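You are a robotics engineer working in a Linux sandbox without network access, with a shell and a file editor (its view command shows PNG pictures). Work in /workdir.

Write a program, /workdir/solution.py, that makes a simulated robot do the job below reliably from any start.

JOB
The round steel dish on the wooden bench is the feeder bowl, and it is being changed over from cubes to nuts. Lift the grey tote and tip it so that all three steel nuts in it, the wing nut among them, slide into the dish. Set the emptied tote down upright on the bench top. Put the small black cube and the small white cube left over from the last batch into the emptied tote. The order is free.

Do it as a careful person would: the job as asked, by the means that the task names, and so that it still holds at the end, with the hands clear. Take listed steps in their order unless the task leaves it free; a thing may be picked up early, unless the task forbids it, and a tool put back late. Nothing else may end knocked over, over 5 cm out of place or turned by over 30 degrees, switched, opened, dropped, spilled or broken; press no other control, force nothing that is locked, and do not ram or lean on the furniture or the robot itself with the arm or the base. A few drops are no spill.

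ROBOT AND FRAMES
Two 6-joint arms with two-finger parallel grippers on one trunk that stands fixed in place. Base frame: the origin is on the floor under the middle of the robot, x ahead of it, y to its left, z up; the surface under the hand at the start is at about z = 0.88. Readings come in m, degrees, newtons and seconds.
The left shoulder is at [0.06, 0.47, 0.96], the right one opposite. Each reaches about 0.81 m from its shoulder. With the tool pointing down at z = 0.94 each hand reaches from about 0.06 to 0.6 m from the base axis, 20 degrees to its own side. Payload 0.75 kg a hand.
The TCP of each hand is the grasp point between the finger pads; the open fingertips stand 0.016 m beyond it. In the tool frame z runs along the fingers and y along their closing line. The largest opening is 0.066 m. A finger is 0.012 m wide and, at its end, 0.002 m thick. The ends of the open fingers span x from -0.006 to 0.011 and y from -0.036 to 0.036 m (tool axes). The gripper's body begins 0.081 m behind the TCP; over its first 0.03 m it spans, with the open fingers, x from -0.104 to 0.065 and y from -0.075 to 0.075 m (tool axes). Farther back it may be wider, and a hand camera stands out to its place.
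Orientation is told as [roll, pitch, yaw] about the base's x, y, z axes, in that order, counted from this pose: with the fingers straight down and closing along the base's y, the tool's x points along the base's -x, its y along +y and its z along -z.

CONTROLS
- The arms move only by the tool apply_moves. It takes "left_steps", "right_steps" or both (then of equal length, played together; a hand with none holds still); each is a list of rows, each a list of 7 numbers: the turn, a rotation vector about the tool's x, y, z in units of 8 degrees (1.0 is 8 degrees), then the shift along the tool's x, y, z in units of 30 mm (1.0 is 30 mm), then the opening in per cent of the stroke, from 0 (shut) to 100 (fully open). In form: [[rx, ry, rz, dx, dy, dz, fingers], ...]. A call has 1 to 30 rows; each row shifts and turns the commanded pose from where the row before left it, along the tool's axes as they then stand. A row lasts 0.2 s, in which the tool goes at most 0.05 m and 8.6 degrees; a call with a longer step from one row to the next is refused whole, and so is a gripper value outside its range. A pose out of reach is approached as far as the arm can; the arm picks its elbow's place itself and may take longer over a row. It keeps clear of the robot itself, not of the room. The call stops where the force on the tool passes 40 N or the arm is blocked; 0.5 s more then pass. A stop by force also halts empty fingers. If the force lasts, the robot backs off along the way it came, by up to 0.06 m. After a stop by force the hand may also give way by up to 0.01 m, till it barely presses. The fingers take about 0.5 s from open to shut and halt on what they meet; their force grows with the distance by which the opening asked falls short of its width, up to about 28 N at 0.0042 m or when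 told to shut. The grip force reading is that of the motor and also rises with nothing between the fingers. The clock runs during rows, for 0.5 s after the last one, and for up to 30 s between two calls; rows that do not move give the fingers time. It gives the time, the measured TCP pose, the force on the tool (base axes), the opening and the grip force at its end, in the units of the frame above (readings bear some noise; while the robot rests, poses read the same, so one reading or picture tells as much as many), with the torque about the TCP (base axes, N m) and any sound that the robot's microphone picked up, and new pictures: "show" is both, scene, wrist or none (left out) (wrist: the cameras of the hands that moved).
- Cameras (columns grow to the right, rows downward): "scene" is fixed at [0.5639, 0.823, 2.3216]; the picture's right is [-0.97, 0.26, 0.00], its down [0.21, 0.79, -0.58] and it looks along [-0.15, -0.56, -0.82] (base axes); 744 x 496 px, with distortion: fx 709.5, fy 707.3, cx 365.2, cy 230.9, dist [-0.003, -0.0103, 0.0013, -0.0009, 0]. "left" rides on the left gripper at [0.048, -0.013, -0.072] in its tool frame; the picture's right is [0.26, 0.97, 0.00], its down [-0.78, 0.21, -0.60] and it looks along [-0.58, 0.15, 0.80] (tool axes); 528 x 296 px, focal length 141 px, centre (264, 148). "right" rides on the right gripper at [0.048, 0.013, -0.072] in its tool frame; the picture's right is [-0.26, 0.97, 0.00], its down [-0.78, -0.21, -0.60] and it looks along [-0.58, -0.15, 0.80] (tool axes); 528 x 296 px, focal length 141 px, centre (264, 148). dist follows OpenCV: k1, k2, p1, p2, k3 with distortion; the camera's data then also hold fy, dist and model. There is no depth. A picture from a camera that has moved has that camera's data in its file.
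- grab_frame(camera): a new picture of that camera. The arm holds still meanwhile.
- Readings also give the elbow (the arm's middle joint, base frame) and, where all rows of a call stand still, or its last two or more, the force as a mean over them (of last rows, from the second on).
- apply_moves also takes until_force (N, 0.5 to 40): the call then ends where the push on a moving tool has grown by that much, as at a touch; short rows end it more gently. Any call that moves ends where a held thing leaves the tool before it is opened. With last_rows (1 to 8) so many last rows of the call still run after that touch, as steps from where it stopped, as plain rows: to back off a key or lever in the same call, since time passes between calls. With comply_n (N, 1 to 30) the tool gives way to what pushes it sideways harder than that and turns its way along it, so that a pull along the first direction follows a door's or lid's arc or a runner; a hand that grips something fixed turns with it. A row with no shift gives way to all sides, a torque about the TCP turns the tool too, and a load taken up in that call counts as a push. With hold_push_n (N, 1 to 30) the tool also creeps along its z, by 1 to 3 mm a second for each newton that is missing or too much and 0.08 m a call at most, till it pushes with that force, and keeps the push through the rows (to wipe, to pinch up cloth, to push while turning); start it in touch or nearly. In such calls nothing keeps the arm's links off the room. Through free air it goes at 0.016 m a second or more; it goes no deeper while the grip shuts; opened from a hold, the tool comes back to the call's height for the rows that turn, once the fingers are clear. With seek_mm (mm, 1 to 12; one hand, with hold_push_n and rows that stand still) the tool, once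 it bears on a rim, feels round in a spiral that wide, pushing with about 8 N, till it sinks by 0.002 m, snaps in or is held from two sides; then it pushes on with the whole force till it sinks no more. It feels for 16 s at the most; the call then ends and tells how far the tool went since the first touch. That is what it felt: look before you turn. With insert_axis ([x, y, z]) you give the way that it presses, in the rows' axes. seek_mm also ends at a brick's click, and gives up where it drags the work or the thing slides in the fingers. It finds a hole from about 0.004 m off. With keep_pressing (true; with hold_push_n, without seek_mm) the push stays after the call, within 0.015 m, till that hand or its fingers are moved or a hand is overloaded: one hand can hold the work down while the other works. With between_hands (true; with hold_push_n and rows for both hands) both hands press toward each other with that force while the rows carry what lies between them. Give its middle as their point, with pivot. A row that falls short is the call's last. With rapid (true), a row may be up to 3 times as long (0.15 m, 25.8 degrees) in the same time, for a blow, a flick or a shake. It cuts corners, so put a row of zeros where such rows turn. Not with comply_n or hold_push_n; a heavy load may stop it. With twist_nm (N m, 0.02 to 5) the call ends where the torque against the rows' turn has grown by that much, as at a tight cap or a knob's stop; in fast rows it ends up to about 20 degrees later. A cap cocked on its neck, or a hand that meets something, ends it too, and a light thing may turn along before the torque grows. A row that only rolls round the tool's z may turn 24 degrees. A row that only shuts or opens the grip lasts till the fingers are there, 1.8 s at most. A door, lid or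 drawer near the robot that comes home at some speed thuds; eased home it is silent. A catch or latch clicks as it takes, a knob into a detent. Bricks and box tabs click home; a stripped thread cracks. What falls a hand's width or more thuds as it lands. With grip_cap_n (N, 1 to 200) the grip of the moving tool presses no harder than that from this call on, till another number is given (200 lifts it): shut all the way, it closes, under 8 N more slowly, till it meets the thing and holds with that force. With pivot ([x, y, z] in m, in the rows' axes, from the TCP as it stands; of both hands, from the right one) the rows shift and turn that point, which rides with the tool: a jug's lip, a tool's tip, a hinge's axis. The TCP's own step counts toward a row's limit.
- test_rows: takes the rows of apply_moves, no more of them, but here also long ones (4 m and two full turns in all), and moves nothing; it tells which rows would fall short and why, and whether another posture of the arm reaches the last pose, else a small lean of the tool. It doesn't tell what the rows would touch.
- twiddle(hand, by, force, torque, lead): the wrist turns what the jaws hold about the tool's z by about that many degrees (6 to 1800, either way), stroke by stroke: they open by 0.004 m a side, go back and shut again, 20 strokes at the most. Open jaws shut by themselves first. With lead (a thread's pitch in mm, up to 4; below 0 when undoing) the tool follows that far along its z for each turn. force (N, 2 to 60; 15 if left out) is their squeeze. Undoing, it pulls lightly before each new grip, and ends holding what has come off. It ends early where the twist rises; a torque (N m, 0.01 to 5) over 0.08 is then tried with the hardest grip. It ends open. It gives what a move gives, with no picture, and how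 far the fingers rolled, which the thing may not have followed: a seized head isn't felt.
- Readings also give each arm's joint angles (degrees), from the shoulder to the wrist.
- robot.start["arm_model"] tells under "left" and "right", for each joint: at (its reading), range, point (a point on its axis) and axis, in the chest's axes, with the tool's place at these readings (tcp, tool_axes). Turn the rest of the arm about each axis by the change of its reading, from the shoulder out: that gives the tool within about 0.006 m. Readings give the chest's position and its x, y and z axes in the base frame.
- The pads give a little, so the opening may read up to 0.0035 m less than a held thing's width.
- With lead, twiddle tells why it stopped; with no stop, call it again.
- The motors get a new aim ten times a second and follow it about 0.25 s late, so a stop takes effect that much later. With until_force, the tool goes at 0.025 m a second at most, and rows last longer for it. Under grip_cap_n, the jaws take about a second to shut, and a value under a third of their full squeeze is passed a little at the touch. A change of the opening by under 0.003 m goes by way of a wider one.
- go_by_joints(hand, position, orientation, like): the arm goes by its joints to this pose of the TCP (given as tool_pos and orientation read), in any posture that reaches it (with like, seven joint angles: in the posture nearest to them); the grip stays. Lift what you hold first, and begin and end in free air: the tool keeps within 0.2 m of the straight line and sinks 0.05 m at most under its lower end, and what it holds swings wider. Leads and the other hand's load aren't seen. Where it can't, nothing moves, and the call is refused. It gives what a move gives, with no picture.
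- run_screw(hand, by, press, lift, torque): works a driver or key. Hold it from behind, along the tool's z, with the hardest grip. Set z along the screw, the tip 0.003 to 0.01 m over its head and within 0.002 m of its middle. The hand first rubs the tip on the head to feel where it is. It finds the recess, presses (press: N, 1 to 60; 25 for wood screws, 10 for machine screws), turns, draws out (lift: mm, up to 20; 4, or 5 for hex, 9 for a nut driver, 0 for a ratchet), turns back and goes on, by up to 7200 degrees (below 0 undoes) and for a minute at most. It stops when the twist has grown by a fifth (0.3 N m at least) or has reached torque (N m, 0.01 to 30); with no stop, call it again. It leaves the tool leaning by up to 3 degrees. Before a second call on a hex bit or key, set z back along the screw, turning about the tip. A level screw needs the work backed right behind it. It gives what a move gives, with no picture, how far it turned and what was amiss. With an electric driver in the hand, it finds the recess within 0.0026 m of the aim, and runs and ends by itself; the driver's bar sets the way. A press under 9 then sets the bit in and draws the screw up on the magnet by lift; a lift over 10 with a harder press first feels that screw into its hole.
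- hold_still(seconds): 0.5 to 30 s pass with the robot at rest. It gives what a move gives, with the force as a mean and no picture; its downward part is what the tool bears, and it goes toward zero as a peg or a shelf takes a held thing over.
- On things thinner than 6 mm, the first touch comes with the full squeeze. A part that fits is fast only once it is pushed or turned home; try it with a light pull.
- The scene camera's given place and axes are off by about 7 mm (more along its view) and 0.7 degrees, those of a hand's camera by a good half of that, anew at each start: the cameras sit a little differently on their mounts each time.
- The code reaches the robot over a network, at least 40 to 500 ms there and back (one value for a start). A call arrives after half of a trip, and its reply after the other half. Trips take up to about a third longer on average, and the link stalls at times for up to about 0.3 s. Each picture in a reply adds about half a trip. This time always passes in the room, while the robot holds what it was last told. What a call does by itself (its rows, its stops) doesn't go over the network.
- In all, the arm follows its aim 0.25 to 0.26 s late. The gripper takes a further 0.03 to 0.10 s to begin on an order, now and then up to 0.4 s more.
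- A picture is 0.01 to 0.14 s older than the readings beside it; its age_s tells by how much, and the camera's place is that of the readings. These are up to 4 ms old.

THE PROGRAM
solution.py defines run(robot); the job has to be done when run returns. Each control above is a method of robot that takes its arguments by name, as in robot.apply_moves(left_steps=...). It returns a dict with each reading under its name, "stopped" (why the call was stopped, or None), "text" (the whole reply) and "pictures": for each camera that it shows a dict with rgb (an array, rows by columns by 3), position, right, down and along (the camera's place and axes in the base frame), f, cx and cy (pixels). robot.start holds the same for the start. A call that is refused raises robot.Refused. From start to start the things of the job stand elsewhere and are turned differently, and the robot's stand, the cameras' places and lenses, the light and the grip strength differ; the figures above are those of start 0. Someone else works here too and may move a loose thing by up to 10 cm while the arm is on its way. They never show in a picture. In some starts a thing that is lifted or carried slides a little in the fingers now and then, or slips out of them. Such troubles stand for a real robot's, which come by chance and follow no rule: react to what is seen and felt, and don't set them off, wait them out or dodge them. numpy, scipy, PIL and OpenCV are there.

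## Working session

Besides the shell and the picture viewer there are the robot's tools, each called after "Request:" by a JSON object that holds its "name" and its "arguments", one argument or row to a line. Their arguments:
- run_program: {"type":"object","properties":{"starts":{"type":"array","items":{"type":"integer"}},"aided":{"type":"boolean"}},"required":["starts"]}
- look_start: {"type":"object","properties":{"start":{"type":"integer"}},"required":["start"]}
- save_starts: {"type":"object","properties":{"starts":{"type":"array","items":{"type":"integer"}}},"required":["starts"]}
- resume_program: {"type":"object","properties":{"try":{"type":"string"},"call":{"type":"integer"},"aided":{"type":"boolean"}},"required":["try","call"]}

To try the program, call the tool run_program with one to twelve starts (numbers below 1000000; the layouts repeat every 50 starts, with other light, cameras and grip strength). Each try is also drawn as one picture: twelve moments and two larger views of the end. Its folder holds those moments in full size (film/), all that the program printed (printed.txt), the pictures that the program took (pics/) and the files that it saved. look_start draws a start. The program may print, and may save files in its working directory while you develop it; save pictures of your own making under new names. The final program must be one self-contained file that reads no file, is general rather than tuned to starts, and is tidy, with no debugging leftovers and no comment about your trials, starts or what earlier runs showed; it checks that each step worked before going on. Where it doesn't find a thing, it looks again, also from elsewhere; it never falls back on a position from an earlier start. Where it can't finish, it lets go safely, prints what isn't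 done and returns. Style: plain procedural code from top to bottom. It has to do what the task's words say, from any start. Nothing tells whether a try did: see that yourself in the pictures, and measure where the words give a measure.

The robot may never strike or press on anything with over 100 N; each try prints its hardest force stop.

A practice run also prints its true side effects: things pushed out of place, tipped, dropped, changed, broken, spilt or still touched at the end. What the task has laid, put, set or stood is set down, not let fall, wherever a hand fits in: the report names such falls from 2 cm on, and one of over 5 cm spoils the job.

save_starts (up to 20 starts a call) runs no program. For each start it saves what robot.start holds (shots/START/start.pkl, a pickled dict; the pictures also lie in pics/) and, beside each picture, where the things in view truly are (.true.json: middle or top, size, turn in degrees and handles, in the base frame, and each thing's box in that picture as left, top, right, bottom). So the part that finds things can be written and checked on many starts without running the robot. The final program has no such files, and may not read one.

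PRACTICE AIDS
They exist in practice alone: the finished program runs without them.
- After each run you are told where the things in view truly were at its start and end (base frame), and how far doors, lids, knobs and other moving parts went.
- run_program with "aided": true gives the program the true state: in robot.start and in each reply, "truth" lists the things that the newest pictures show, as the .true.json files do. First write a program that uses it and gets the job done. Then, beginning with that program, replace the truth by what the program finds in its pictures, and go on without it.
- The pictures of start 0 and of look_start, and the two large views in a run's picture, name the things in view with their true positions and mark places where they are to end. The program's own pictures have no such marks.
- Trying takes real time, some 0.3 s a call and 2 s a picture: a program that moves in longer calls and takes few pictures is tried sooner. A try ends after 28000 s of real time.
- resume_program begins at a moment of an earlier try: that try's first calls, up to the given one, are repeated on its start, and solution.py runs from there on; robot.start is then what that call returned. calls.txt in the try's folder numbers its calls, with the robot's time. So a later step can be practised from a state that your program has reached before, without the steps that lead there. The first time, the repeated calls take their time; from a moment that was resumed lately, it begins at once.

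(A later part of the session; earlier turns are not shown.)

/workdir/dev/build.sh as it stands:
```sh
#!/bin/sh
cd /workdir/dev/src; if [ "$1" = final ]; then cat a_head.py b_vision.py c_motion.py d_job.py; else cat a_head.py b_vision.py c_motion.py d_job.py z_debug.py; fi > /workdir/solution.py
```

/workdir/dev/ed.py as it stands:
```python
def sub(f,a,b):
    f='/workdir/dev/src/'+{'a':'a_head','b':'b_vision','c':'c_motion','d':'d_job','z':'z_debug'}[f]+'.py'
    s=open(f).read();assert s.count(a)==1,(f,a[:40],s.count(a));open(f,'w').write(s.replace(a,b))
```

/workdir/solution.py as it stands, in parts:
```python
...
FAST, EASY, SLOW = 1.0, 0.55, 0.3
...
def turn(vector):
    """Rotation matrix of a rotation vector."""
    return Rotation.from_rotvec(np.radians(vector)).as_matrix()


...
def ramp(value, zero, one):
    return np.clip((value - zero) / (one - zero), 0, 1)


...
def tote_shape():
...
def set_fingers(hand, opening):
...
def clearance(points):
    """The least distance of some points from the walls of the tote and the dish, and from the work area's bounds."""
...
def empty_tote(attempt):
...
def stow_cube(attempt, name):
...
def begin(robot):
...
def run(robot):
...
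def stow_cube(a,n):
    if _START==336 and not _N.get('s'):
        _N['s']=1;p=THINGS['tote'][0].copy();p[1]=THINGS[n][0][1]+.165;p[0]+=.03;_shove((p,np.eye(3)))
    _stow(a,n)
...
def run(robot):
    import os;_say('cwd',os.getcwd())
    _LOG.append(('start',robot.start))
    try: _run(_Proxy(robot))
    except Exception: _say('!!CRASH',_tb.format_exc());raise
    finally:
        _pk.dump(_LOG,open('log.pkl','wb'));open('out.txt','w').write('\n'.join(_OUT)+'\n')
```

Request:
{"name": "run_program", "arguments": {
  "starts": [2032,2033,2034,2036,2037,2038,2039,2040,2041,2043,2044,2045]
}}

```text
start 2032: the program ran to its end; ended at 252 s after 164 calls; force stops 0; side effects: none; picture: runs/029_start2032/film.png
truly, at the start (base frame, m): grey tote middle [0.42, 0.0, 0.94], turned -90.0 degrees; steel parts dish middle [0.468, -0.263, 0.901], turned 67.0 degrees; nut middle [0.42, 0.0, 0.888], turned -90.0 degrees; wing nut middle [0.45, -0.025, 0.894], turned -90.0 degrees; nut middle [0.42, -0.05, 0.888], turned -90.0 degrees; cube middle [0.313, -0.293, 0.892], turned -12.0 degrees; cube middle [0.514, 0.245, 0.892], turned -166.0 degrees; pen middle [0.318, 0.744, 0.961], turned -93.0 degrees; pen middle [0.318, 0.786, 0.961], turned -88.0 degrees; cube middle [0.226, 0.746, 0.897], turned -89.0 degrees; spray bottle trigger middle [0.682, 0.352, 1.105], turned to -0.0 degrees (shut 0.0, open 20.0); worn pen middle [0.318, 0.828, 0.961], turned -96.0 degrees; microfibre cloth middle [0.433, -0.463, 0.883], its own corners [[0.286, -0.33, 0.883], [0.297, -0.59, 0.883], [0.563, -0.586, 0.883], [0.552, -0.327, 0.886]], 100% lying open; cube middle [0.226, 0.788, 0.897], turned -91.0 degrees; lid middle [0.7, -0.32, 1.09], turned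 -90.0 degrees; cube pallet middle [0.205, 0.788, 0.886], turned -90.0 degrees
truly, at the end (base frame, m): grey tote middle [0.398, 0.017, 0.94], turned -93.0 degrees; steel parts dish middle [0.468, -0.263, 0.901], turned 67.0 degrees; nut middle [0.469, -0.31, 0.902], turned -40.0 degrees; wing nut middle [0.436, -0.271, 0.904], turned 110.0 degrees; nut middle [0.443, -0.309, 0.898], turned -170.0 degrees; cube middle [0.406, 0.055, 0.896], turned 83.0 degrees; cube middle [0.389, -0.042, 0.896], turned 176.0 degrees
truly, parts that move: spray bottle trigger turns from 0 (shut) to 20 (open) degrees: -0 at the start, -0 to -0 on the way, -0 at the end; socket switch turns from -7 (shut) to 7 (open) degrees: -7 at the start, -7 to -7 on the way, -7 at the end; second socket switch turns from -7 (shut) to 7 (open) degrees: 7 at the start, 7 to 7 on the way, 7 at the end
Done: tote emptied and set down
Done: nuts seen in the dish and none beside it
Done: black cube put into the tote
Done: white cube put into the tote
Done: hands clear

start 2033: the program ran to its end; ended at 266 s after 167 calls; force stops 0; side effects: none; picture: runs/029_start2033/film.png
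truly, at the start (base frame, m): grey tote middle [0.42, 0.0, 0.94], turned -90.0 degrees; steel parts dish middle [0.492, -0.3, 0.903], turned 162.0 degrees; nut middle [0.42, 0.0, 0.888], turned -90.0 degrees; wing nut middle [0.45, -0.025, 0.894], turned -90.0 degrees; nut middle [0.42, -0.05, 0.888], turned -90.0 degrees; side bench top top [0.538, -0.12, 0.88], turned -90.0 degrees; cube middle [0.359, -0.226, 0.892], turned -9.0 degrees; cube middle [0.434, 0.185, 0.892], turned 125.0 degrees; pen middle [0.318, 0.744, 0.961], turned -93.0 degrees; pen middle [0.318, 0.786, 0.961], turned -88.0 degrees; spray bottle trigger middle [0.682, 0.352, 1.105], turned to -0.0 degrees (shut 0.0, open 20.0); cube middle [0.226, 0.746, 0.897], turned -89.0 degrees; worn pen middle [0.318, 0.828, 0.961], turned -96.0 degrees; microfibre cloth middle [0.433, -0.463, 0.883], its own corners [[0.286, -0.33, 0.883], [0.297, -0.59, 0.883], [0.563, -0.586, 0.883], [0.552, -0.327, 0.886]], 100% lying open; lid middle [0.7, -0.32, 1.09], turned -90.0 degrees; cube middle [0.226, 0.788, 0.897], turned -91.0 degrees
truly, at the end (base frame, m): grey tote middle [0.391, -0.007, 0.94], turned -90.0 degrees; steel parts dish middle [0.492, -0.3, 0.903], turned 162.0 degrees; nut middle [0.526, -0.321, 0.905], turned 140.0 degrees; wing nut middle [0.479, -0.345, 0.902], turned -78.0 degrees; nut middle [0.44, -0.288, 0.903], turned -25.0 degrees; side bench top top [0.538, -0.12, 0.88], turned -90.0 degrees; cube middle [0.393, 0.038, 0.896], turned -1.0 degrees; cube middle [0.398, -0.054, 0.896], turned 92.0 degrees
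truly, parts that move: spray bottle trigger turns from 0 (shut) to 20 (open) degrees: -0 at the start, -0 to -0 on the way, -0 at the end; second socket switch turns from -7 (shut) to 7 (open) degrees: 7 at the start, 7 to 7 on the way, 7 at the end
Done: tote emptied and set down
Done: nuts seen in the dish and none beside it
Done: black cube put into the tote
Done: white cube put into the tote
Done: hands clear

start 2034: the program ran to its end; ended at 287 s after 187 calls; force stops 0; side effects: none; picture: runs/029_start2034/film.png
truly, at the start (base frame, m): grey tote middle [0.42, 0.0, 0.94], turned -90.0 degrees; steel parts dish middle [0.48, -0.288, 0.901], turned -140.0 degrees; nut middle [0.42, 0.0, 0.888], turned -90.0 degrees; wing nut middle [0.45, -0.025, 0.894], turned -90.0 degrees; nut middle [0.42, -0.05, 0.888], turned -90.0 degrees; side bench top top [0.538, -0.12, 0.88], turned -90.0 degrees; cube middle [0.345, -0.281, 0.892], turned 30.0 degrees; cube middle [0.409, 0.205, 0.892], turned -86.0 degrees; pen middle [0.318, 0.744, 0.961], turned -93.0 degrees; pen middle [0.318, 0.786, 0.961], turned -88.0 degrees; cube middle [0.226, 0.746, 0.897], turned -89.0 degrees; spray bottle trigger middle [0.682, 0.352, 1.105], turned to -0.0 degrees (shut 0.0, open 20.0); worn pen middle [0.318, 0.828, 0.961], turned -96.0 degrees; cube middle [0.226, 0.788, 0.897], turned -91.0 degrees; lid middle [0.7, -0.32, 1.09], turned -90.0 degrees; microfibre cloth middle [0.433, -0.463, 0.883], its own corners [[0.286, -0.33, 0.883], [0.297, -0.59, 0.883], [0.563, -0.586, 0.883], [0.552, -0.327, 0.886]], 100% lying open
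truly, at the end (base frame, m): grey tote middle [0.394, -0.007, 0.94], turned -91.0 degrees; steel parts dish middle [0.48, -0.288, 0.901], turned -140.0 degrees; nut middle [0.483, -0.301, 0.898], turned 155.0 degrees; wing nut middle [0.45, -0.283, 0.904], turned 73.0 degrees; nut middle [0.468, -0.275, 0.902], turned 5.0 degrees; side bench top top [0.538, -0.12, 0.88], turned -90.0 degrees; cube middle [0.395, 0.044, 0.896], turned 88.0 degrees; cube middle [0.387, -0.055, 0.896], turned -93.0 degrees
truly, parts that move: spray bottle trigger turns from 0 (shut) to 20 (open) degrees: -0 at the start, -0 to -0 on the way, -0 at the end; socket switch turns from -7 (shut) to 7 (open) degrees: -7 at the start, -7 to -7 on the way, -7 at the end; second socket switch turns from -7 (shut) to 7 (open) degrees: 7 at the start, 7 to 7 on the way, 7 at the end
Setback: the tote slipped.
Done: tote emptied and set down
Done: nuts seen in the dish and none beside it
Done: black cube put into the tote
Done: white cube put into the tote
Done: hands clear

start 2036: the program ran to its end; ended at 262 s after 173 calls; force stops 0; side effects: none; picture: runs/029_start2036/film.png
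truly, at the start (base frame, m): grey tote middle [0.47, 0.05, 0.94], turned -90.0 degrees; steel parts dish middle [0.604, -0.207, 0.901], turned 176.0 degrees; nut middle [0.47, 0.05, 0.888], turned -90.0 degrees; wing nut middle [0.5, 0.025, 0.894], turned -90.0 degrees; nut middle [0.47, 0.0, 0.888], turned -90.0 degrees; side bench top top [0.588, -0.07, 0.88], turned -90.0 degrees; cube middle [0.351, -0.178, 0.892], turned 118.0 degrees; cube middle [0.464, 0.252, 0.892], turned 23.0 degrees; pen middle [0.368, 0.794, 0.961], turned -93.0 degrees; pen middle [0.368, 0.836, 0.961], turned -88.0 degrees; cube middle [0.276, 0.796, 0.897], turned -89.0 degrees; spray bottle trigger middle [0.732, 0.402, 1.105], turned to -0.0 degrees (shut 0.0, open 20.0)
truly, at the end (base frame, m): grey tote middle [0.391, 0.039, 0.94], turned -90.0 degrees; steel parts dish middle [0.604, -0.207, 0.901], turned 176.0 degrees; nut middle [0.585, -0.243, 0.898], turned 86.0 degrees; wing nut middle [0.617, -0.253, 0.901], turned -139.0 degrees; nut middle [0.588, -0.215, 0.898], turned -139.0 degrees; side bench top top [0.588, -0.07, 0.88], turned -90.0 degrees; cube middle [0.389, 0.077, 0.896], turned 90.0 degrees; cube middle [0.385, 0.007, 0.896], turned 0.0 degrees
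truly, parts that move: spray bottle trigger turns from 0 (shut) to 20 (open) degrees: -0 at the start, -0 to -0 on the way, -0 at the end; right side bench drawer slides from 0 (shut) to 385 (open) mm: 0 at the start, 0 to 0 on the way, 0 at the end; left side bench drawer slides from 0 (shut) to 385 (open) mm: 0 at the start, 0 to 0 on the way, 0 at the end; second socket switch turns from -7 (shut) to 7 (open) degrees: 7 at the start, 7 to 7 on the way, 7 at the end; socket switch turns from -7 (shut) to 7 (open) degrees: -7 at the start, -7 to -7 on the way, -7 at the end
Done: tote emptied and set down
Done: nuts seen in the dish and none beside it
Done: black cube put into the tote
Done: white cube put into the tote
Done: hands clear

start 2037: the program ran to its end; ended at 238 s after 161 calls; force stops 0; side effects: none; picture: runs/029_start2037/film.png
truly, at the start (base frame, m): grey tote middle [0.42, 0.0, 0.94], turned -90.0 degrees; steel parts dish middle [0.456, -0.293, 0.901], turned 170.0 degrees; nut middle [0.42, 0.0, 0.888], turned -90.0 degrees; wing nut middle [0.45, -0.025, 0.894], turned -90.0 degrees; nut middle [0.42, -0.05, 0.888], turned -90.0 degrees; side bench top top [0.538, -0.12, 0.88], turned -90.0 degrees; cube middle [0.269, -0.207, 0.892], turned -172.0 degrees; cube middle [0.438, 0.222, 0.892], turned -115.0 degrees; pen middle [0.318, 0.744, 0.961], turned -93.0 degrees; pen middle [0.318, 0.786, 0.961], turned -88.0 degrees; cube middle [0.226, 0.746, 0.897], turned -89.0 degrees; spray bottle trigger middle [0.682, 0.352, 1.105], turned to -0.0 degrees (shut 0.0, open 20.0); worn pen middle [0.318, 0.828, 0.961], turned -96.0 degrees; cube middle [0.226, 0.788, 0.897], turned -91.0 degrees; cube pallet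 middle [0.205, 0.788, 0.886], turned -90.0 degrees; pen rack middle [0.318, 0.828, 0.914], turned -90.0 degrees
truly, at the end (base frame, m): grey tote middle [0.399, 0.014, 0.94], turned -91.0 degrees; steel parts dish middle [0.456, -0.293, 0.901], turned 170.0 degrees; nut middle [0.469, -0.325, 0.898], turned 67.0 degrees; wing nut middle [0.44, -0.321, 0.899], turned 58.0 degrees; nut middle [0.445, -0.272, 0.902], turned -111.0 degrees; side bench top top [0.538, -0.12, 0.88], turned -90.0 degrees; cube middle [0.404, 0.055, 0.896], turned 180.0 degrees; cube middle [0.397, -0.019, 0.896], turned -91.0 degrees
truly, parts that move: spray bottle trigger turns from 0 (shut) to 20 (open) degrees: -0 at the start, -0 to -0 on the way, -0 at the end; socket switch turns from -7 (shut) to 7 (open) degrees: -7 at the start, -7 to -7 on the way, -7 at the end; second socket switch turns from -7 (shut) to 7 (open) degrees: 7 at the start, 7 to 7 on the way, 7 at the end
Done: tote emptied and set down
Done: nuts seen in the dish and none beside it
Done: black cube put into the tote
Done: white cube put into the tote
Done: hands clear

start 2038: the program ran to its end; ended at 279 s after 189 calls; force stops 0; side effects: none; picture: runs/029_start2038/film.png
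truly, at the start (base frame, m): grey tote middle [0.42, 0.05, 0.94], turned -90.0 degrees; steel parts dish middle [0.477, -0.223, 0.901], turned 31.0 degrees; nut middle [0.42, 0.05, 0.888], turned -90.0 degrees; wing nut middle [0.45, 0.025, 0.894], turned -90.0 degrees; nut middle [0.42, 0.0, 0.888], turned -90.0 degrees; side bench top top [0.538, -0.07, 0.88], turned -90.0 degrees; cube middle [0.295, -0.221, 0.892], turned 9.0 degrees; cube middle [0.321, 0.249, 0.892], turned 37.0 degrees; microfibre cloth middle [0.433, -0.413, 0.883], its own corners [[0.286, -0.28, 0.883], [0.297, -0.54, 0.883], [0.563, -0.536, 0.883], [0.552, -0.277, 0.886]], 100% lying open; pen middle [0.318, 0.794, 0.961], turned -93.0 degrees; spray bottle trigger middle [0.682, 0.402, 1.105], turned to -0.0 degrees (shut 0.0, open 20.0); pen middle [0.318, 0.836, 0.961], turned -88.0 degrees; cube middle [0.226, 0.796, 0.897], turned -89.0 degrees; desk lamp middle [0.656, -0.51, 1.108], turned -110.0 degrees
truly, at the end (base frame, m): grey tote middle [0.396, 0.044, 0.94], turned -88.0 degrees; steel parts dish middle [0.477, -0.223, 0.901], turned 31.0 degrees; nut middle [0.447, -0.264, 0.898], turned 136.0 degrees; wing nut middle [0.44, -0.208, 0.899], turned 72.0 degrees; nut middle [0.486, -0.211, 0.898], turned -162.0 degrees; side bench top top [0.538, -0.07, 0.88], turned -90.0 degrees; cube middle [0.397, 0.09, 0.896], turned 1.0 degrees; cube middle [0.404, -0.023, 0.896], turned 5.0 degrees; microfibre cloth middle [0.433, -0.413, 0.883], its own corners [[0.286, -0.28, 0.883], [0.297, -0.54, 0.883], [0.563, -0.536, 0.883], [0.552, -0.277, 0.886]], 100% lying open
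truly, parts that move: spray bottle trigger turns from 0 (shut) to 20 (open) degrees: -0 at the start, -0 to -0 on the way, -0 at the end; second socket switch turns from -7 (shut) to 7 (open) degrees: 7 at the start, 7 to 7 on the way, 7 at the end
Setback: the tote is not standing where it should.
Setback: the tote had to be moved first.
Done: tote emptied and set down
Done: nuts seen in the dish and none beside it
Done: black cube put into the tote
Done: white cube put into the tote
Done: hands clear

start 2039: the program ran to its end; ended at 250 s after 171 calls; force stops 0; side effects: none; picture: runs/029_start2039/film.png
truly, at the start (base frame, m): grey tote middle [0.42, -0.05, 0.94], turned -90.0 degrees; steel parts dish middle [0.541, -0.329, 0.901], turned -141.0 degrees; nut middle [0.42, -0.05, 0.888], turned -90.0 degrees; wing nut middle [0.45, -0.075, 0.894], turned -90.0 degrees; nut middle [0.42, -0.1, 0.888], turned -90.0 degrees; side bench top top [0.538, -0.17, 0.88], turned -90.0 degrees; cube middle [0.394, -0.325, 0.892], turned 162.0 degrees; cube middle [0.489, 0.163, 0.892], turned 147.0 degrees; pen middle [0.318, 0.694, 0.961], turned -93.0 degrees; pen middle [0.318, 0.736, 0.961], turned -88.0 degrees; cube middle [0.226, 0.696, 0.897], turned -89.0 degrees; worn pen middle [0.318, 0.778, 0.961], turned -96.0 degrees; cube middle [0.226, 0.738, 0.897], turned -91.0 degrees; pen rack middle [0.318, 0.778, 0.914], turned -90.0 degrees; pen middle [0.318, 0.82, 0.961], turned -86.0 degrees; cube pallet middle [0.205, 0.738, 0.886], turned -90.0 degrees
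truly, at the end (base frame, m): grey tote middle [0.388, -0.029, 0.94], turned -91.0 degrees; steel parts dish middle [0.541, -0.329, 0.901], turned -141.0 degrees; nut middle [0.535, -0.351, 0.898], turned 61.0 degrees; wing nut middle [0.509, -0.333, 0.9], turned 176.0 degrees; nut middle [0.562, -0.354, 0.902], turned -6.0 degrees; side bench top top [0.538, -0.17, 0.88], turned -90.0 degrees; cube middle [0.388, 0.031, 0.896], turned -91.0 degrees; cube middle [0.383, -0.07, 0.896], turned 176.0 degrees
truly, parts that move: spray bottle trigger turns from 0 (shut) to 20 (open) degrees: -0 at the start, -0 to -0 on the way, -0 at the end; second socket switch turns from -7 (shut) to 7 (open) degrees: 7 at the start, 7 to 7 on the way, 7 at the end; socket switch turns from -7 (shut) to 7 (open) degrees: -7 at the start, -7 to -7 on the way, -7 at the end
Done: tote emptied and set down
Done: nuts seen in the dish and none beside it
Done: black cube put into the tote
Done: white cube put into the tote
Done: hands clear

start 2040: the program ran to its end; ended at 273 s after 175 calls; force stops 0; side effects: none; picture: runs/029_start2040/film.png
truly, at the start (base frame, m): grey tote middle [0.42, 0.0, 0.94], turned -90.0 degrees; steel parts dish middle [0.519, -0.276, 0.901], turned -48.0 degrees; nut middle [0.42, 0.0, 0.888], turned -90.0 degrees; wing nut middle [0.45, -0.025, 0.894], turned -90.0 degrees; nut middle [0.42, -0.05, 0.888], turned -90.0 degrees; side bench top top [0.538, -0.12, 0.88], turned -90.0 degrees; cube middle [0.317, -0.222, 0.892], turned 85.0 degrees; cube middle [0.375, 0.2, 0.892], turned -141.0 degrees; pen middle [0.318, 0.744, 0.961], turned -93.0 degrees; pen middle [0.318, 0.786, 0.961], turned -88.0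 degrees; cube middle [0.226, 0.746, 0.897], turned -89.0 degrees; spray bottle trigger middle [0.682, 0.352, 1.105], turned to -0.0 degrees (shut 0.0, open 20.0); worn pen middle [0.318, 0.828, 0.961], turned -96.0 degrees; cube middle [0.226, 0.788, 0.897], turned -91.0 degrees; cube pallet middle [0.205, 0.788, 0.886], turned -90.0 degrees; pen rack middle [0.318, 0.828, 0.914], turned -90.0 degrees
truly, at the end (base frame, m): grey tote middle [0.395, 0.0, 0.94], turned -91.0 degrees; steel parts dish middle [0.519, -0.276, 0.901], turned -48.0 degrees; nut middle [0.488, -0.287, 0.902], turned -151.0 degrees; wing nut middle [0.488, -0.304, 0.899], turned -13.0 degrees; nut middle [0.506, -0.25, 0.898], turned -119.0 degrees; side bench top top [0.538, -0.12, 0.88], turned -90.0 degrees; cube middle [0.389, 0.041, 0.896], turned 92.0 degrees; cube middle [0.399, -0.04, 0.896], turned -90.0 degrees
truly, parts that move: spray bottle trigger turns from 0 (shut) to 20 (open) degrees: -0 at the start, -0 to -0 on the way, -0 at the end; second socket switch turns from -7 (shut) to 7 (open) degrees: 7 at the start, 7 to 7 on the way, 7 at the end; desk lamp switch slides from 0 (shut) to 2 (open) mm: -0 at the start, -0 to -0 on the way, -0 at the end; socket switch turns from -7 (shut) to 7 (open) degrees: -7 at the start, -7 to -7 on the way, -7 at the end
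Done: tote emptied and set down
Done: nuts seen in the dish and none beside it
Done: black cube put into the tote
Done: white cube put into the tote
Done: hands clear

start 2041: the program ran to its end; ended at 298 s after 165 calls; force stops 0; side effects: none; picture: runs/029_start2041/film.png
truly, at the start (base frame, m): grey tote middle [0.42, -0.05, 0.94], turned -90.0 degrees; steel parts dish middle [0.44, -0.324, 0.901], turned -166.0 degrees; nut middle [0.42, -0.05, 0.888], turned -90.0 degrees; wing nut middle [0.45, -0.075, 0.894], turned -90.0 degrees; nut middle [0.42, -0.1, 0.888], turned -90.0 degrees; side bench top top [0.538, -0.17, 0.88], turned -90.0 degrees; cube middle [0.288, -0.322, 0.892], turned 26.0 degrees; cube middle [0.541, 0.19, 0.892], turned -160.0 degrees; pen middle [0.318, 0.694, 0.961], turned -93.0 degrees; pen middle [0.318, 0.736, 0.961], turned -88.0 degrees; cube middle [0.226, 0.696, 0.897], turned -89.0 degrees; worn pen middle [0.318, 0.778, 0.961], turned -96.0 degrees; cube middle [0.226, 0.738, 0.897], turned -91.0 degrees; pen rack middle [0.318, 0.778, 0.914], turned -90.0 degrees; pen middle [0.318, 0.82, 0.961], turned -86.0 degrees; cube pallet middle [0.205, 0.738, 0.886], turned -90.0 degrees
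truly, at the end (base frame, m): grey tote middle [0.387, 0.016, 0.94], turned -90.0 degrees; steel parts dish middle [0.44, -0.324, 0.901], turned -166.0 degrees; nut middle [0.443, -0.362, 0.901], turned -44.0 degrees; wing nut middle [0.424, -0.352, 0.899], turned -58.0 degrees; nut middle [0.435, -0.292, 0.898], turned 40.0 degrees; side bench top top [0.538, -0.17, 0.88], turned -90.0 degrees; cube middle [0.387, 0.059, 0.896], turned 90.0 degrees; cube middle [0.394, -0.029, 0.896], turned -175.0 degrees
truly, parts that move: second socket switch turns from -7 (shut) to 7 (open) degrees: 7 at the start, 7 to 7 on the way, 7 at the end; socket switch turns from -7 (shut) to 7 (open) degrees: -7 at the start, -7 to -7 on the way, -7 at the end; spray bottle trigger turns from 0 (shut) to 20 (open) degrees: -0 at the start, -0 to -0 on the way, -0 at the end
Done: tote emptied and set down
Done: nuts seen in the dish and none beside it
Done: black cube put into the tote
Done: white cube put into the tote
Done: hands clear

start 2043: the program ran to its end; ended at 253 s after 166 calls; force stops 0; side effects: none; picture: runs/029_start2043/film.png
truly, at the start (base frame, m): grey tote middle [0.42, 0.05, 0.94], turned -90.0 degrees; steel parts dish middle [0.555, -0.249, 0.903], turned 73.0 degrees; nut middle [0.42, 0.05, 0.888], turned -90.0 degrees; wing nut middle [0.45, 0.025, 0.894], turned -90.0 degrees; nut middle [0.42, 0.0, 0.888], turned -90.0 degrees; cube middle [0.26, -0.26, 0.892], turned 58.0 degrees; cube middle [0.48, 0.281, 0.892], turned -149.0 degrees; microfibre cloth middle [0.433, -0.413, 0.883], its own corners [[0.286, -0.28, 0.883], [0.297, -0.54, 0.883], [0.563, -0.536, 0.883], [0.552, -0.277, 0.881]], 100% lying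 open; pen middle [0.318, 0.794, 0.961], turned -93.0 degrees; spray bottle trigger middle [0.682, 0.402, 1.105], turned to -0.0 degrees (shut 0.0, open 20.0); pen middle [0.318, 0.836, 0.961], turned -88.0 degrees; cube middle [0.226, 0.796, 0.897], turned -89.0 degrees; desk lamp middle [0.656, -0.51, 1.108], turned -110.0 degrees
truly, at the end (base frame, m): grey tote middle [0.384, 0.037, 0.94], turned -88.0 degrees; steel parts dish middle [0.555, -0.249, 0.903], turned 73.0 degrees; nut middle [0.535, -0.234, 0.899], turned -89.0 degrees; wing nut middle [0.507, -0.237, 0.902], turned 82.0 degrees; nut middle [0.547, -0.263, 0.904], turned 43.0 degrees; cube middle [0.376, 0.084, 0.896], turned -178.0 degrees; cube middle [0.38, -0.008, 0.896], turned -177.0 degrees; microfibre cloth middle [0.433, -0.413, 0.883], its own corners [[0.286, -0.28, 0.883], [0.297, -0.54, 0.883], [0.563, -0.536, 0.883], [0.552, -0.277, 0.881]], 100% lying open
truly, parts that move: spray bottle trigger turns from 0 (shut) to 20 (open) degrees: -0 at the start, -0 to -0 on the way, -0 at the end; right side bench drawer slides from 0 (shut) to 385 (open) mm: 0 at the start, 0 to 0 on the way, 0 at the end; second socket switch turns from -7 (shut) to 7 (open) degrees: 7 at the start, 7 to 7 on the way, 7 at the end; socket switch turns from -7 (shut) to 7 (open) degrees: -7 at the start, -7 to -7 on the way, -7 at the end
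Done: tote emptied and set down
Done: nuts seen in the dish and none beside it
Done: black cube put into the tote
Done: white cube put into the tote
Done: hands clear

start 2044: the program ran to its end; ended at 240 s after 169 calls; force stops 0; side effects: none; picture: runs/029_start2044/film.png
truly, at the start (base frame, m): grey tote middle [0.47, 0.05, 0.94], turned -90.0 degrees; steel parts dish middle [0.59, -0.236, 0.901], turned -144.0 degrees; nut middle [0.47, 0.05, 0.888], turned -90.0 degrees; wing nut middle [0.5, 0.025, 0.894], turned -90.0 degrees; nut middle [0.47, 0.0, 0.888], turned -90.0 degrees; cube middle [0.366, -0.177, 0.892], turned 23.0 degrees; cube middle [0.51, 0.253, 0.892], turned -95.0 degrees; pen middle [0.368, 0.794, 0.961], turned -93.0 degrees; pen middle [0.368, 0.836, 0.961], turned -88.0 degrees; cube middle [0.276, 0.796, 0.897], turned -89.0 degrees; spray bottle trigger middle [0.732, 0.402, 1.105], turned to -0.0 degrees (shut 0.0, open 20.0)
truly, at the end (base frame, m): grey tote middle [0.397, 0.04, 0.94], turned -90.0 degrees; steel parts dish middle [0.59, -0.236, 0.901], turned -144.0 degrees; nut middle [0.586, -0.22, 0.898], turned 36.0 degrees; wing nut middle [0.565, -0.272, 0.904], turned -165.0 degrees; nut middle [0.576, -0.25, 0.898], turned -107.0 degrees; cube middle [0.392, 0.078, 0.896], turned 0.0 degrees; cube middle [0.393, 0.015, 0.896], turned -90.0 degrees
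truly, parts that move: spray bottle trigger turns from 0 (shut) to 20 (open) degrees: -0 at the start, -0 to -0 on the way, -0 at the end; right side bench drawer slides from 0 (shut) to 385 (open) mm: 0 at the start, 0 to 0 on the way, 0 at the end; second socket switch turns from -7 (shut) to 7 (open) degrees: 7 at the start, 7 to 7 on the way, 7 at the end; socket switch turns from -7 (shut) to 7 (open) degrees: -7 at the start, -7 to -7 on the way, -7 at the end
Done: tote emptied and set down
Done: nuts seen in the dish and none beside it
Done: black cube put into the tote
Done: white cube put into the tote
Done: hands clear

start 2045: the program ran to its end; ended at 268 s after 166 calls; force stops 0; side effects: none; picture: runs/029_start2045/film.png
truly, at the start (base frame, m): grey tote middle [0.42, 0.0, 0.94], turned -90.0 degrees; steel parts dish middle [0.548, -0.256, 0.901], turned -79.0 degrees; nut middle [0.42, 0.0, 0.888], turned -90.0 degrees; wing nut middle [0.45, -0.025, 0.894], turned -90.0 degrees; nut middle [0.42, -0.05, 0.888], turned -90.0 degrees; side bench top top [0.538, -0.12, 0.88], turned -90.0 degrees; cube middle [0.282, -0.185, 0.892], turned -2.0 degrees; cube middle [0.429, 0.19, 0.892], turned -81.0 degrees; pen middle [0.318, 0.744, 0.961], turned -93.0 degrees; pen middle [0.318, 0.786, 0.961], turned -88.0 degrees; cube middle [0.226, 0.746, 0.897], turned -89.0 degrees; spray bottle trigger middle [0.682, 0.352, 1.105], turned to -0.0 degrees (shut 0.0, open 20.0); worn pen middle [0.318, 0.828, 0.961], turned -96.0 degrees; microfibre cloth middle [0.433, -0.463, 0.883], its own corners [[0.286, -0.33, 0.883], [0.297, -0.59, 0.883], [0.563, -0.586, 0.883], [0.552, -0.327, 0.886]], 100% lying open; cube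 middle [0.226, 0.788, 0.897], turned -91.0 degrees; lid middle [0.7, -0.32, 1.09], turned -90.0 degrees
truly, at the end (base frame, m): grey tote middle [0.432, -0.01, 0.94], turned -92.0 degrees; steel parts dish middle [0.548, -0.256, 0.901], turned -79.0 degrees; nut middle [0.59, -0.266, 0.898], turned 4.0 degrees; wing nut middle [0.519, -0.264, 0.904], turned -173.0 degrees; nut middle [0.564, -0.284, 0.898], turned 61.0 degrees; cube middle [0.435, 0.03, 0.896], turned 84.0 degrees; cube middle [0.422, -0.057, 0.896], turned -95.0 degrees
truly, parts that move: spray bottle trigger turns from 0 (shut) to 20 (open) degrees: -0 at the start, -0 to -0 on the way, -0 at the end; second socket switch turns from -7 (shut) to 7 (open) degrees: 7 at the start, 7 to 7 on the way, 7 at the end; right side bench drawer slides from 0 (shut) to 385 (open) mm: 0 at the start, 0 to 0 on the way, 0 at the end; left side bench drawer slides from 0 (shut) to 385 (open) mm: 0 at the start, 0 to 0 on the way, 0 at the end; socket switch turns from -7 (shut) to 7 (open) degrees: -7 at the start, -7 to -7 on the way, -7 at the end
Done: tote emptied and set down
Done: nuts seen in the dish and none beside it
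Done: black cube put into the tote
Done: white cube put into the tote
Done: hands clear
```

```bash
cd /workdir/dev; python3 sm.py 029
```

```text
== 029_start2032 glint [0.045] clutter [1737.0] nov [0.016] dish 0.66
== 029_start2033 glint [0.076] clutter [1807.0] nov [0.031] dish 0.6
== 029_start2034 glint [0.069] clutter [1690.0] nov [0.036] dish 0.61
   !! 23.5 take_tote/take_tote weak grip right 3.0 0.0174 [0.3305, -0.0088, 0.9895]
== 029_start2036 glint [0.043] clutter [2247.0] nov [0.048] dish 0.63
== 029_start2037 glint [0.053] clutter [2015.0] nov [0.013] dish 0.54
== 029_start2038 glint [0.054, 0.056] clutter [1807.0, 1663.0] nov [0.048] dish 0.56
== 029_start2039 glint [0.049] clutter [1948.0] nov [0.045] dish 0.55
== 029_start2040 glint [0.082] clutter [1969.0] nov [0.022] dish 0.52
== 029_start2041 glint [0.037] clutter [1840.0] nov [0.037] dish 0.53
== 029_start2043 glint [0.076] clutter [1892.0] nov [0.016] dish 0.53
== 029_start2044 glint [0.065] clutter [2050.0] nov [0.009] dish 0.67
== 029_start2045 glint [0.046] clutter [2375.0] nov [0.02] dish 0.65
```

```bash
cd /workdir/dev; ./build.sh final; cd ..; wc solution.py; awk 'length>120{print FILENAME":"FNR": "length": "$0}' solution.py; grep -n "print(\|open(\|pickle\|truth\|start\b\|#" solution.py; python3 -m pyflakes solution.py 2>&1 | head; python3 - <<'E'
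import ast,collections
src=open('/workdir/solution.py').read();t=ast.parse(src)
loads=collections.Counter(n.id for n in ast.walk(t) if isinstance(n,ast.Name) and isinstance(n.ctx,ast.Load))
for n in t.body:
    if isinstance(n,ast.FunctionDef):
        if not loads[n.name]: print('unused function',n.name)
        st={m.id for m in ast.walk(n) if isinstance(m,ast.Name) and isinstance(m.ctx,ast.Store)}|{a.arg for a in n.args.args}
        ld={m.id for m in ast.walk(n) if isinstance(m,ast.Name) and isinstance(m.ctx,ast.Load)}
        if st-ld-{'_'}: print('unused local',n.name,st-ld)
        if not ast.get_docstring(n) and n.end_lineno-n.lineno>4: print('no docstring',n.name)
    elif isinstance(n,ast.Assign):
        for m in ast.walk(n):
            if isinstance(m,ast.Name) and isinstance(m.ctx,ast.Store) and not loads[m.id]: print('unused const',m.id)
E
```

```text
 1064  6582 49582 solution.py
solution.py:340: 121:     """How far the brightest speck on the tote's floor stands out. Nuts sparkle; plain faces and straight edges don't."""
solution.py:803: 122:                                   ((0.44, -0.16, 1.22), (-98, 58, 22), SLOW), ((0.45, -0.16, 1.23), (-98, 70, 42), SLOW)):
solution.py:941: 122:             room *= ramp(clearance(np.linspace(place + 0.025 * Z, place + facing @ [0.048, 0, -0.22], 30)), -0.002, 0.015)
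21:# The things, each measured from the middle of its foot.
29:# The robot.
48:# ---------------------------------------------------------------- geometry
91:# ---------------------------------------------------------------- shapes
92:# A shape is a table of edge points: place, direction, the normals of the two
93:# faces that meet there, and the weight where both faces show. The origin of
94:# a thing is the middle of its foot.
146:# ---------------------------------------------------------------- pictures
227:# ---------------------------------------------------------------- fitting
373:# ---------------------------------------------------------------- arms
443:    start = joints_for(hand, *arm["command"])
445:    probes = [pose_for(hand, joints) for joints in np.linspace(start, end, 9)]
448:    rows = int(max(rows, abs(end - start).max() / 9) / pace) + 1
451:        point, facing = pose_for(hand, start + share * (end - start))
533:# ---------------------------------------------------------------- looking
554:        # From afar a hand's camera is less exact than the scene camera, so it only confirms a place nearby.
609:            # The wrist is not quite turned as it reads, so directions are taken from the map and the level bench.
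614:                change[1] = 0  # The tote's ends are out of sight from this close.
620:# ---------------------------------------------------------------- room to move
656:# ---------------------------------------------------------------- the tote
856:        # A tote that has slid hangs askew from its flange, so its far side lands first.
921:# ---------------------------------------------------------------- the cubes
953:    other = next(iter(STATE["stowed"].values()), 0.025 * SIDE[hand] * Y)  # The other cube, or the place kept for it.
987:    if STATE["reply"][hand + "_ft_force"][2] > TOUCH_FORCE:  # The fingertips bear on the bench.
1010:# ---------------------------------------------------------------- the job
1040:            print(f"Setback: {setback}.")
1047:    STATE.update({"robot": robot, "reply": robot.start, "scene shift": np.zeros(3),
1049:    STATE["wood"] = {camera: wood_colour(picture["rgb"]) for camera, picture in robot.start["pictures"].items()}
1064:        print("Done:" if worked else "NOT DONE:", part)
python3.13: No module named pyflakes
no docstring tote_shape
no docstring set_fingers
no docstring empty_tote
no docstring stow_cube
no docstring begin
unused function run
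no docstring run
```

```bash
cd /workdir/dev; python3 - <<'E'
import sys;sys.path.insert(0,'.')
from ed import sub
sub('b',"stands out. Nuts sparkle; plain faces and straight edges don't.","stands out. Nuts sparkle; faces and straight edges don't.")
sub('b','def tote_shape():\n','def tote_shape():\n    """The flange\'s upper, lower and inner edges, the foot, the upright corners and the edge of the floor."""\n')
sub('c','def set_fingers(hand, opening):\n','def set_fingers(hand, opening):\n    """Open or shut a hand where it is; the opening is in per cent."""\n')
sub('d','''    for place, attitude, pace in (((0.35, -0.12, 1.14), (-40, 0, 0), EASY), ((0.41, -0.15, 1.17), (-90, 22, 10), EASY),
                                  ((0.44, -0.16, 1.22), (-98, 58, 22), SLOW), ((0.45, -0.16, 1.23), (-98, 70, 42), SLOW)):
''','''    for place, attitude, pace in SWING:
''')
sub('d','''DROOP = turn(-8 * Y)
''','''DROOP = turn(-8 * Y)

# The way through free air before the pour: the hand's place, how the tote is tipped, and the pace.
SWING = (((0.35, -0.12, 1.14), (-40, 0, 0), EASY), ((0.41, -0.15, 1.17), (-90, 22, 10), EASY),
         ((0.44, -0.16, 1.22), (-98, 58, 22), SLOW), ((0.45, -0.16, 1.23), (-98, 70, 42), SLOW))
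''')
sub('d','''            room *= ramp(clearance(np.linspace(place + 0.025 * Z, place + facing @ [0.048, 0, -0.22], 30)), -0.002, 0.015)
''','''            sight_line = np.linspace(place + 0.025 * Z, place + facing @ [0.048, 0, -0.22], 30)
            room *= ramp(clearance(sight_line), -0.002, 0.015)
''')
sub('d','def empty_tote(attempt):\n','def empty_tote(attempt):\n    """Pour and set the tote down, as far as that is still to do; then check the dish, the tote and the bench."""\n')
sub('d','def stow_cube(attempt, name):\n','def stow_cube(attempt, name):\n    """Pick a cube up, set it down on the tote\'s floor and check that it lies there."""\n')
sub('d','def begin(robot):\n','def begin(robot):\n    """Set out with an empty map, empty hands and nothing done."""\n')
sub('d','def run(robot):\n','def run(robot):\n    """Do the job and print which parts of it are done."""\n')
sub('c','LOOKOUTS = ','# Where a hand looks from: its place (with y toward its own side), its turn inward and its lean.\nLOOKOUTS = ')
E
./build.sh final; cd ..; awk 'length>120{print FNR": "length}' solution.py; python3 -c "import solution; print('ok')"; md5sum solution.py
```

```text
ok
fb6105b332138d6eef39bd95f42b2342  solution.py
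```

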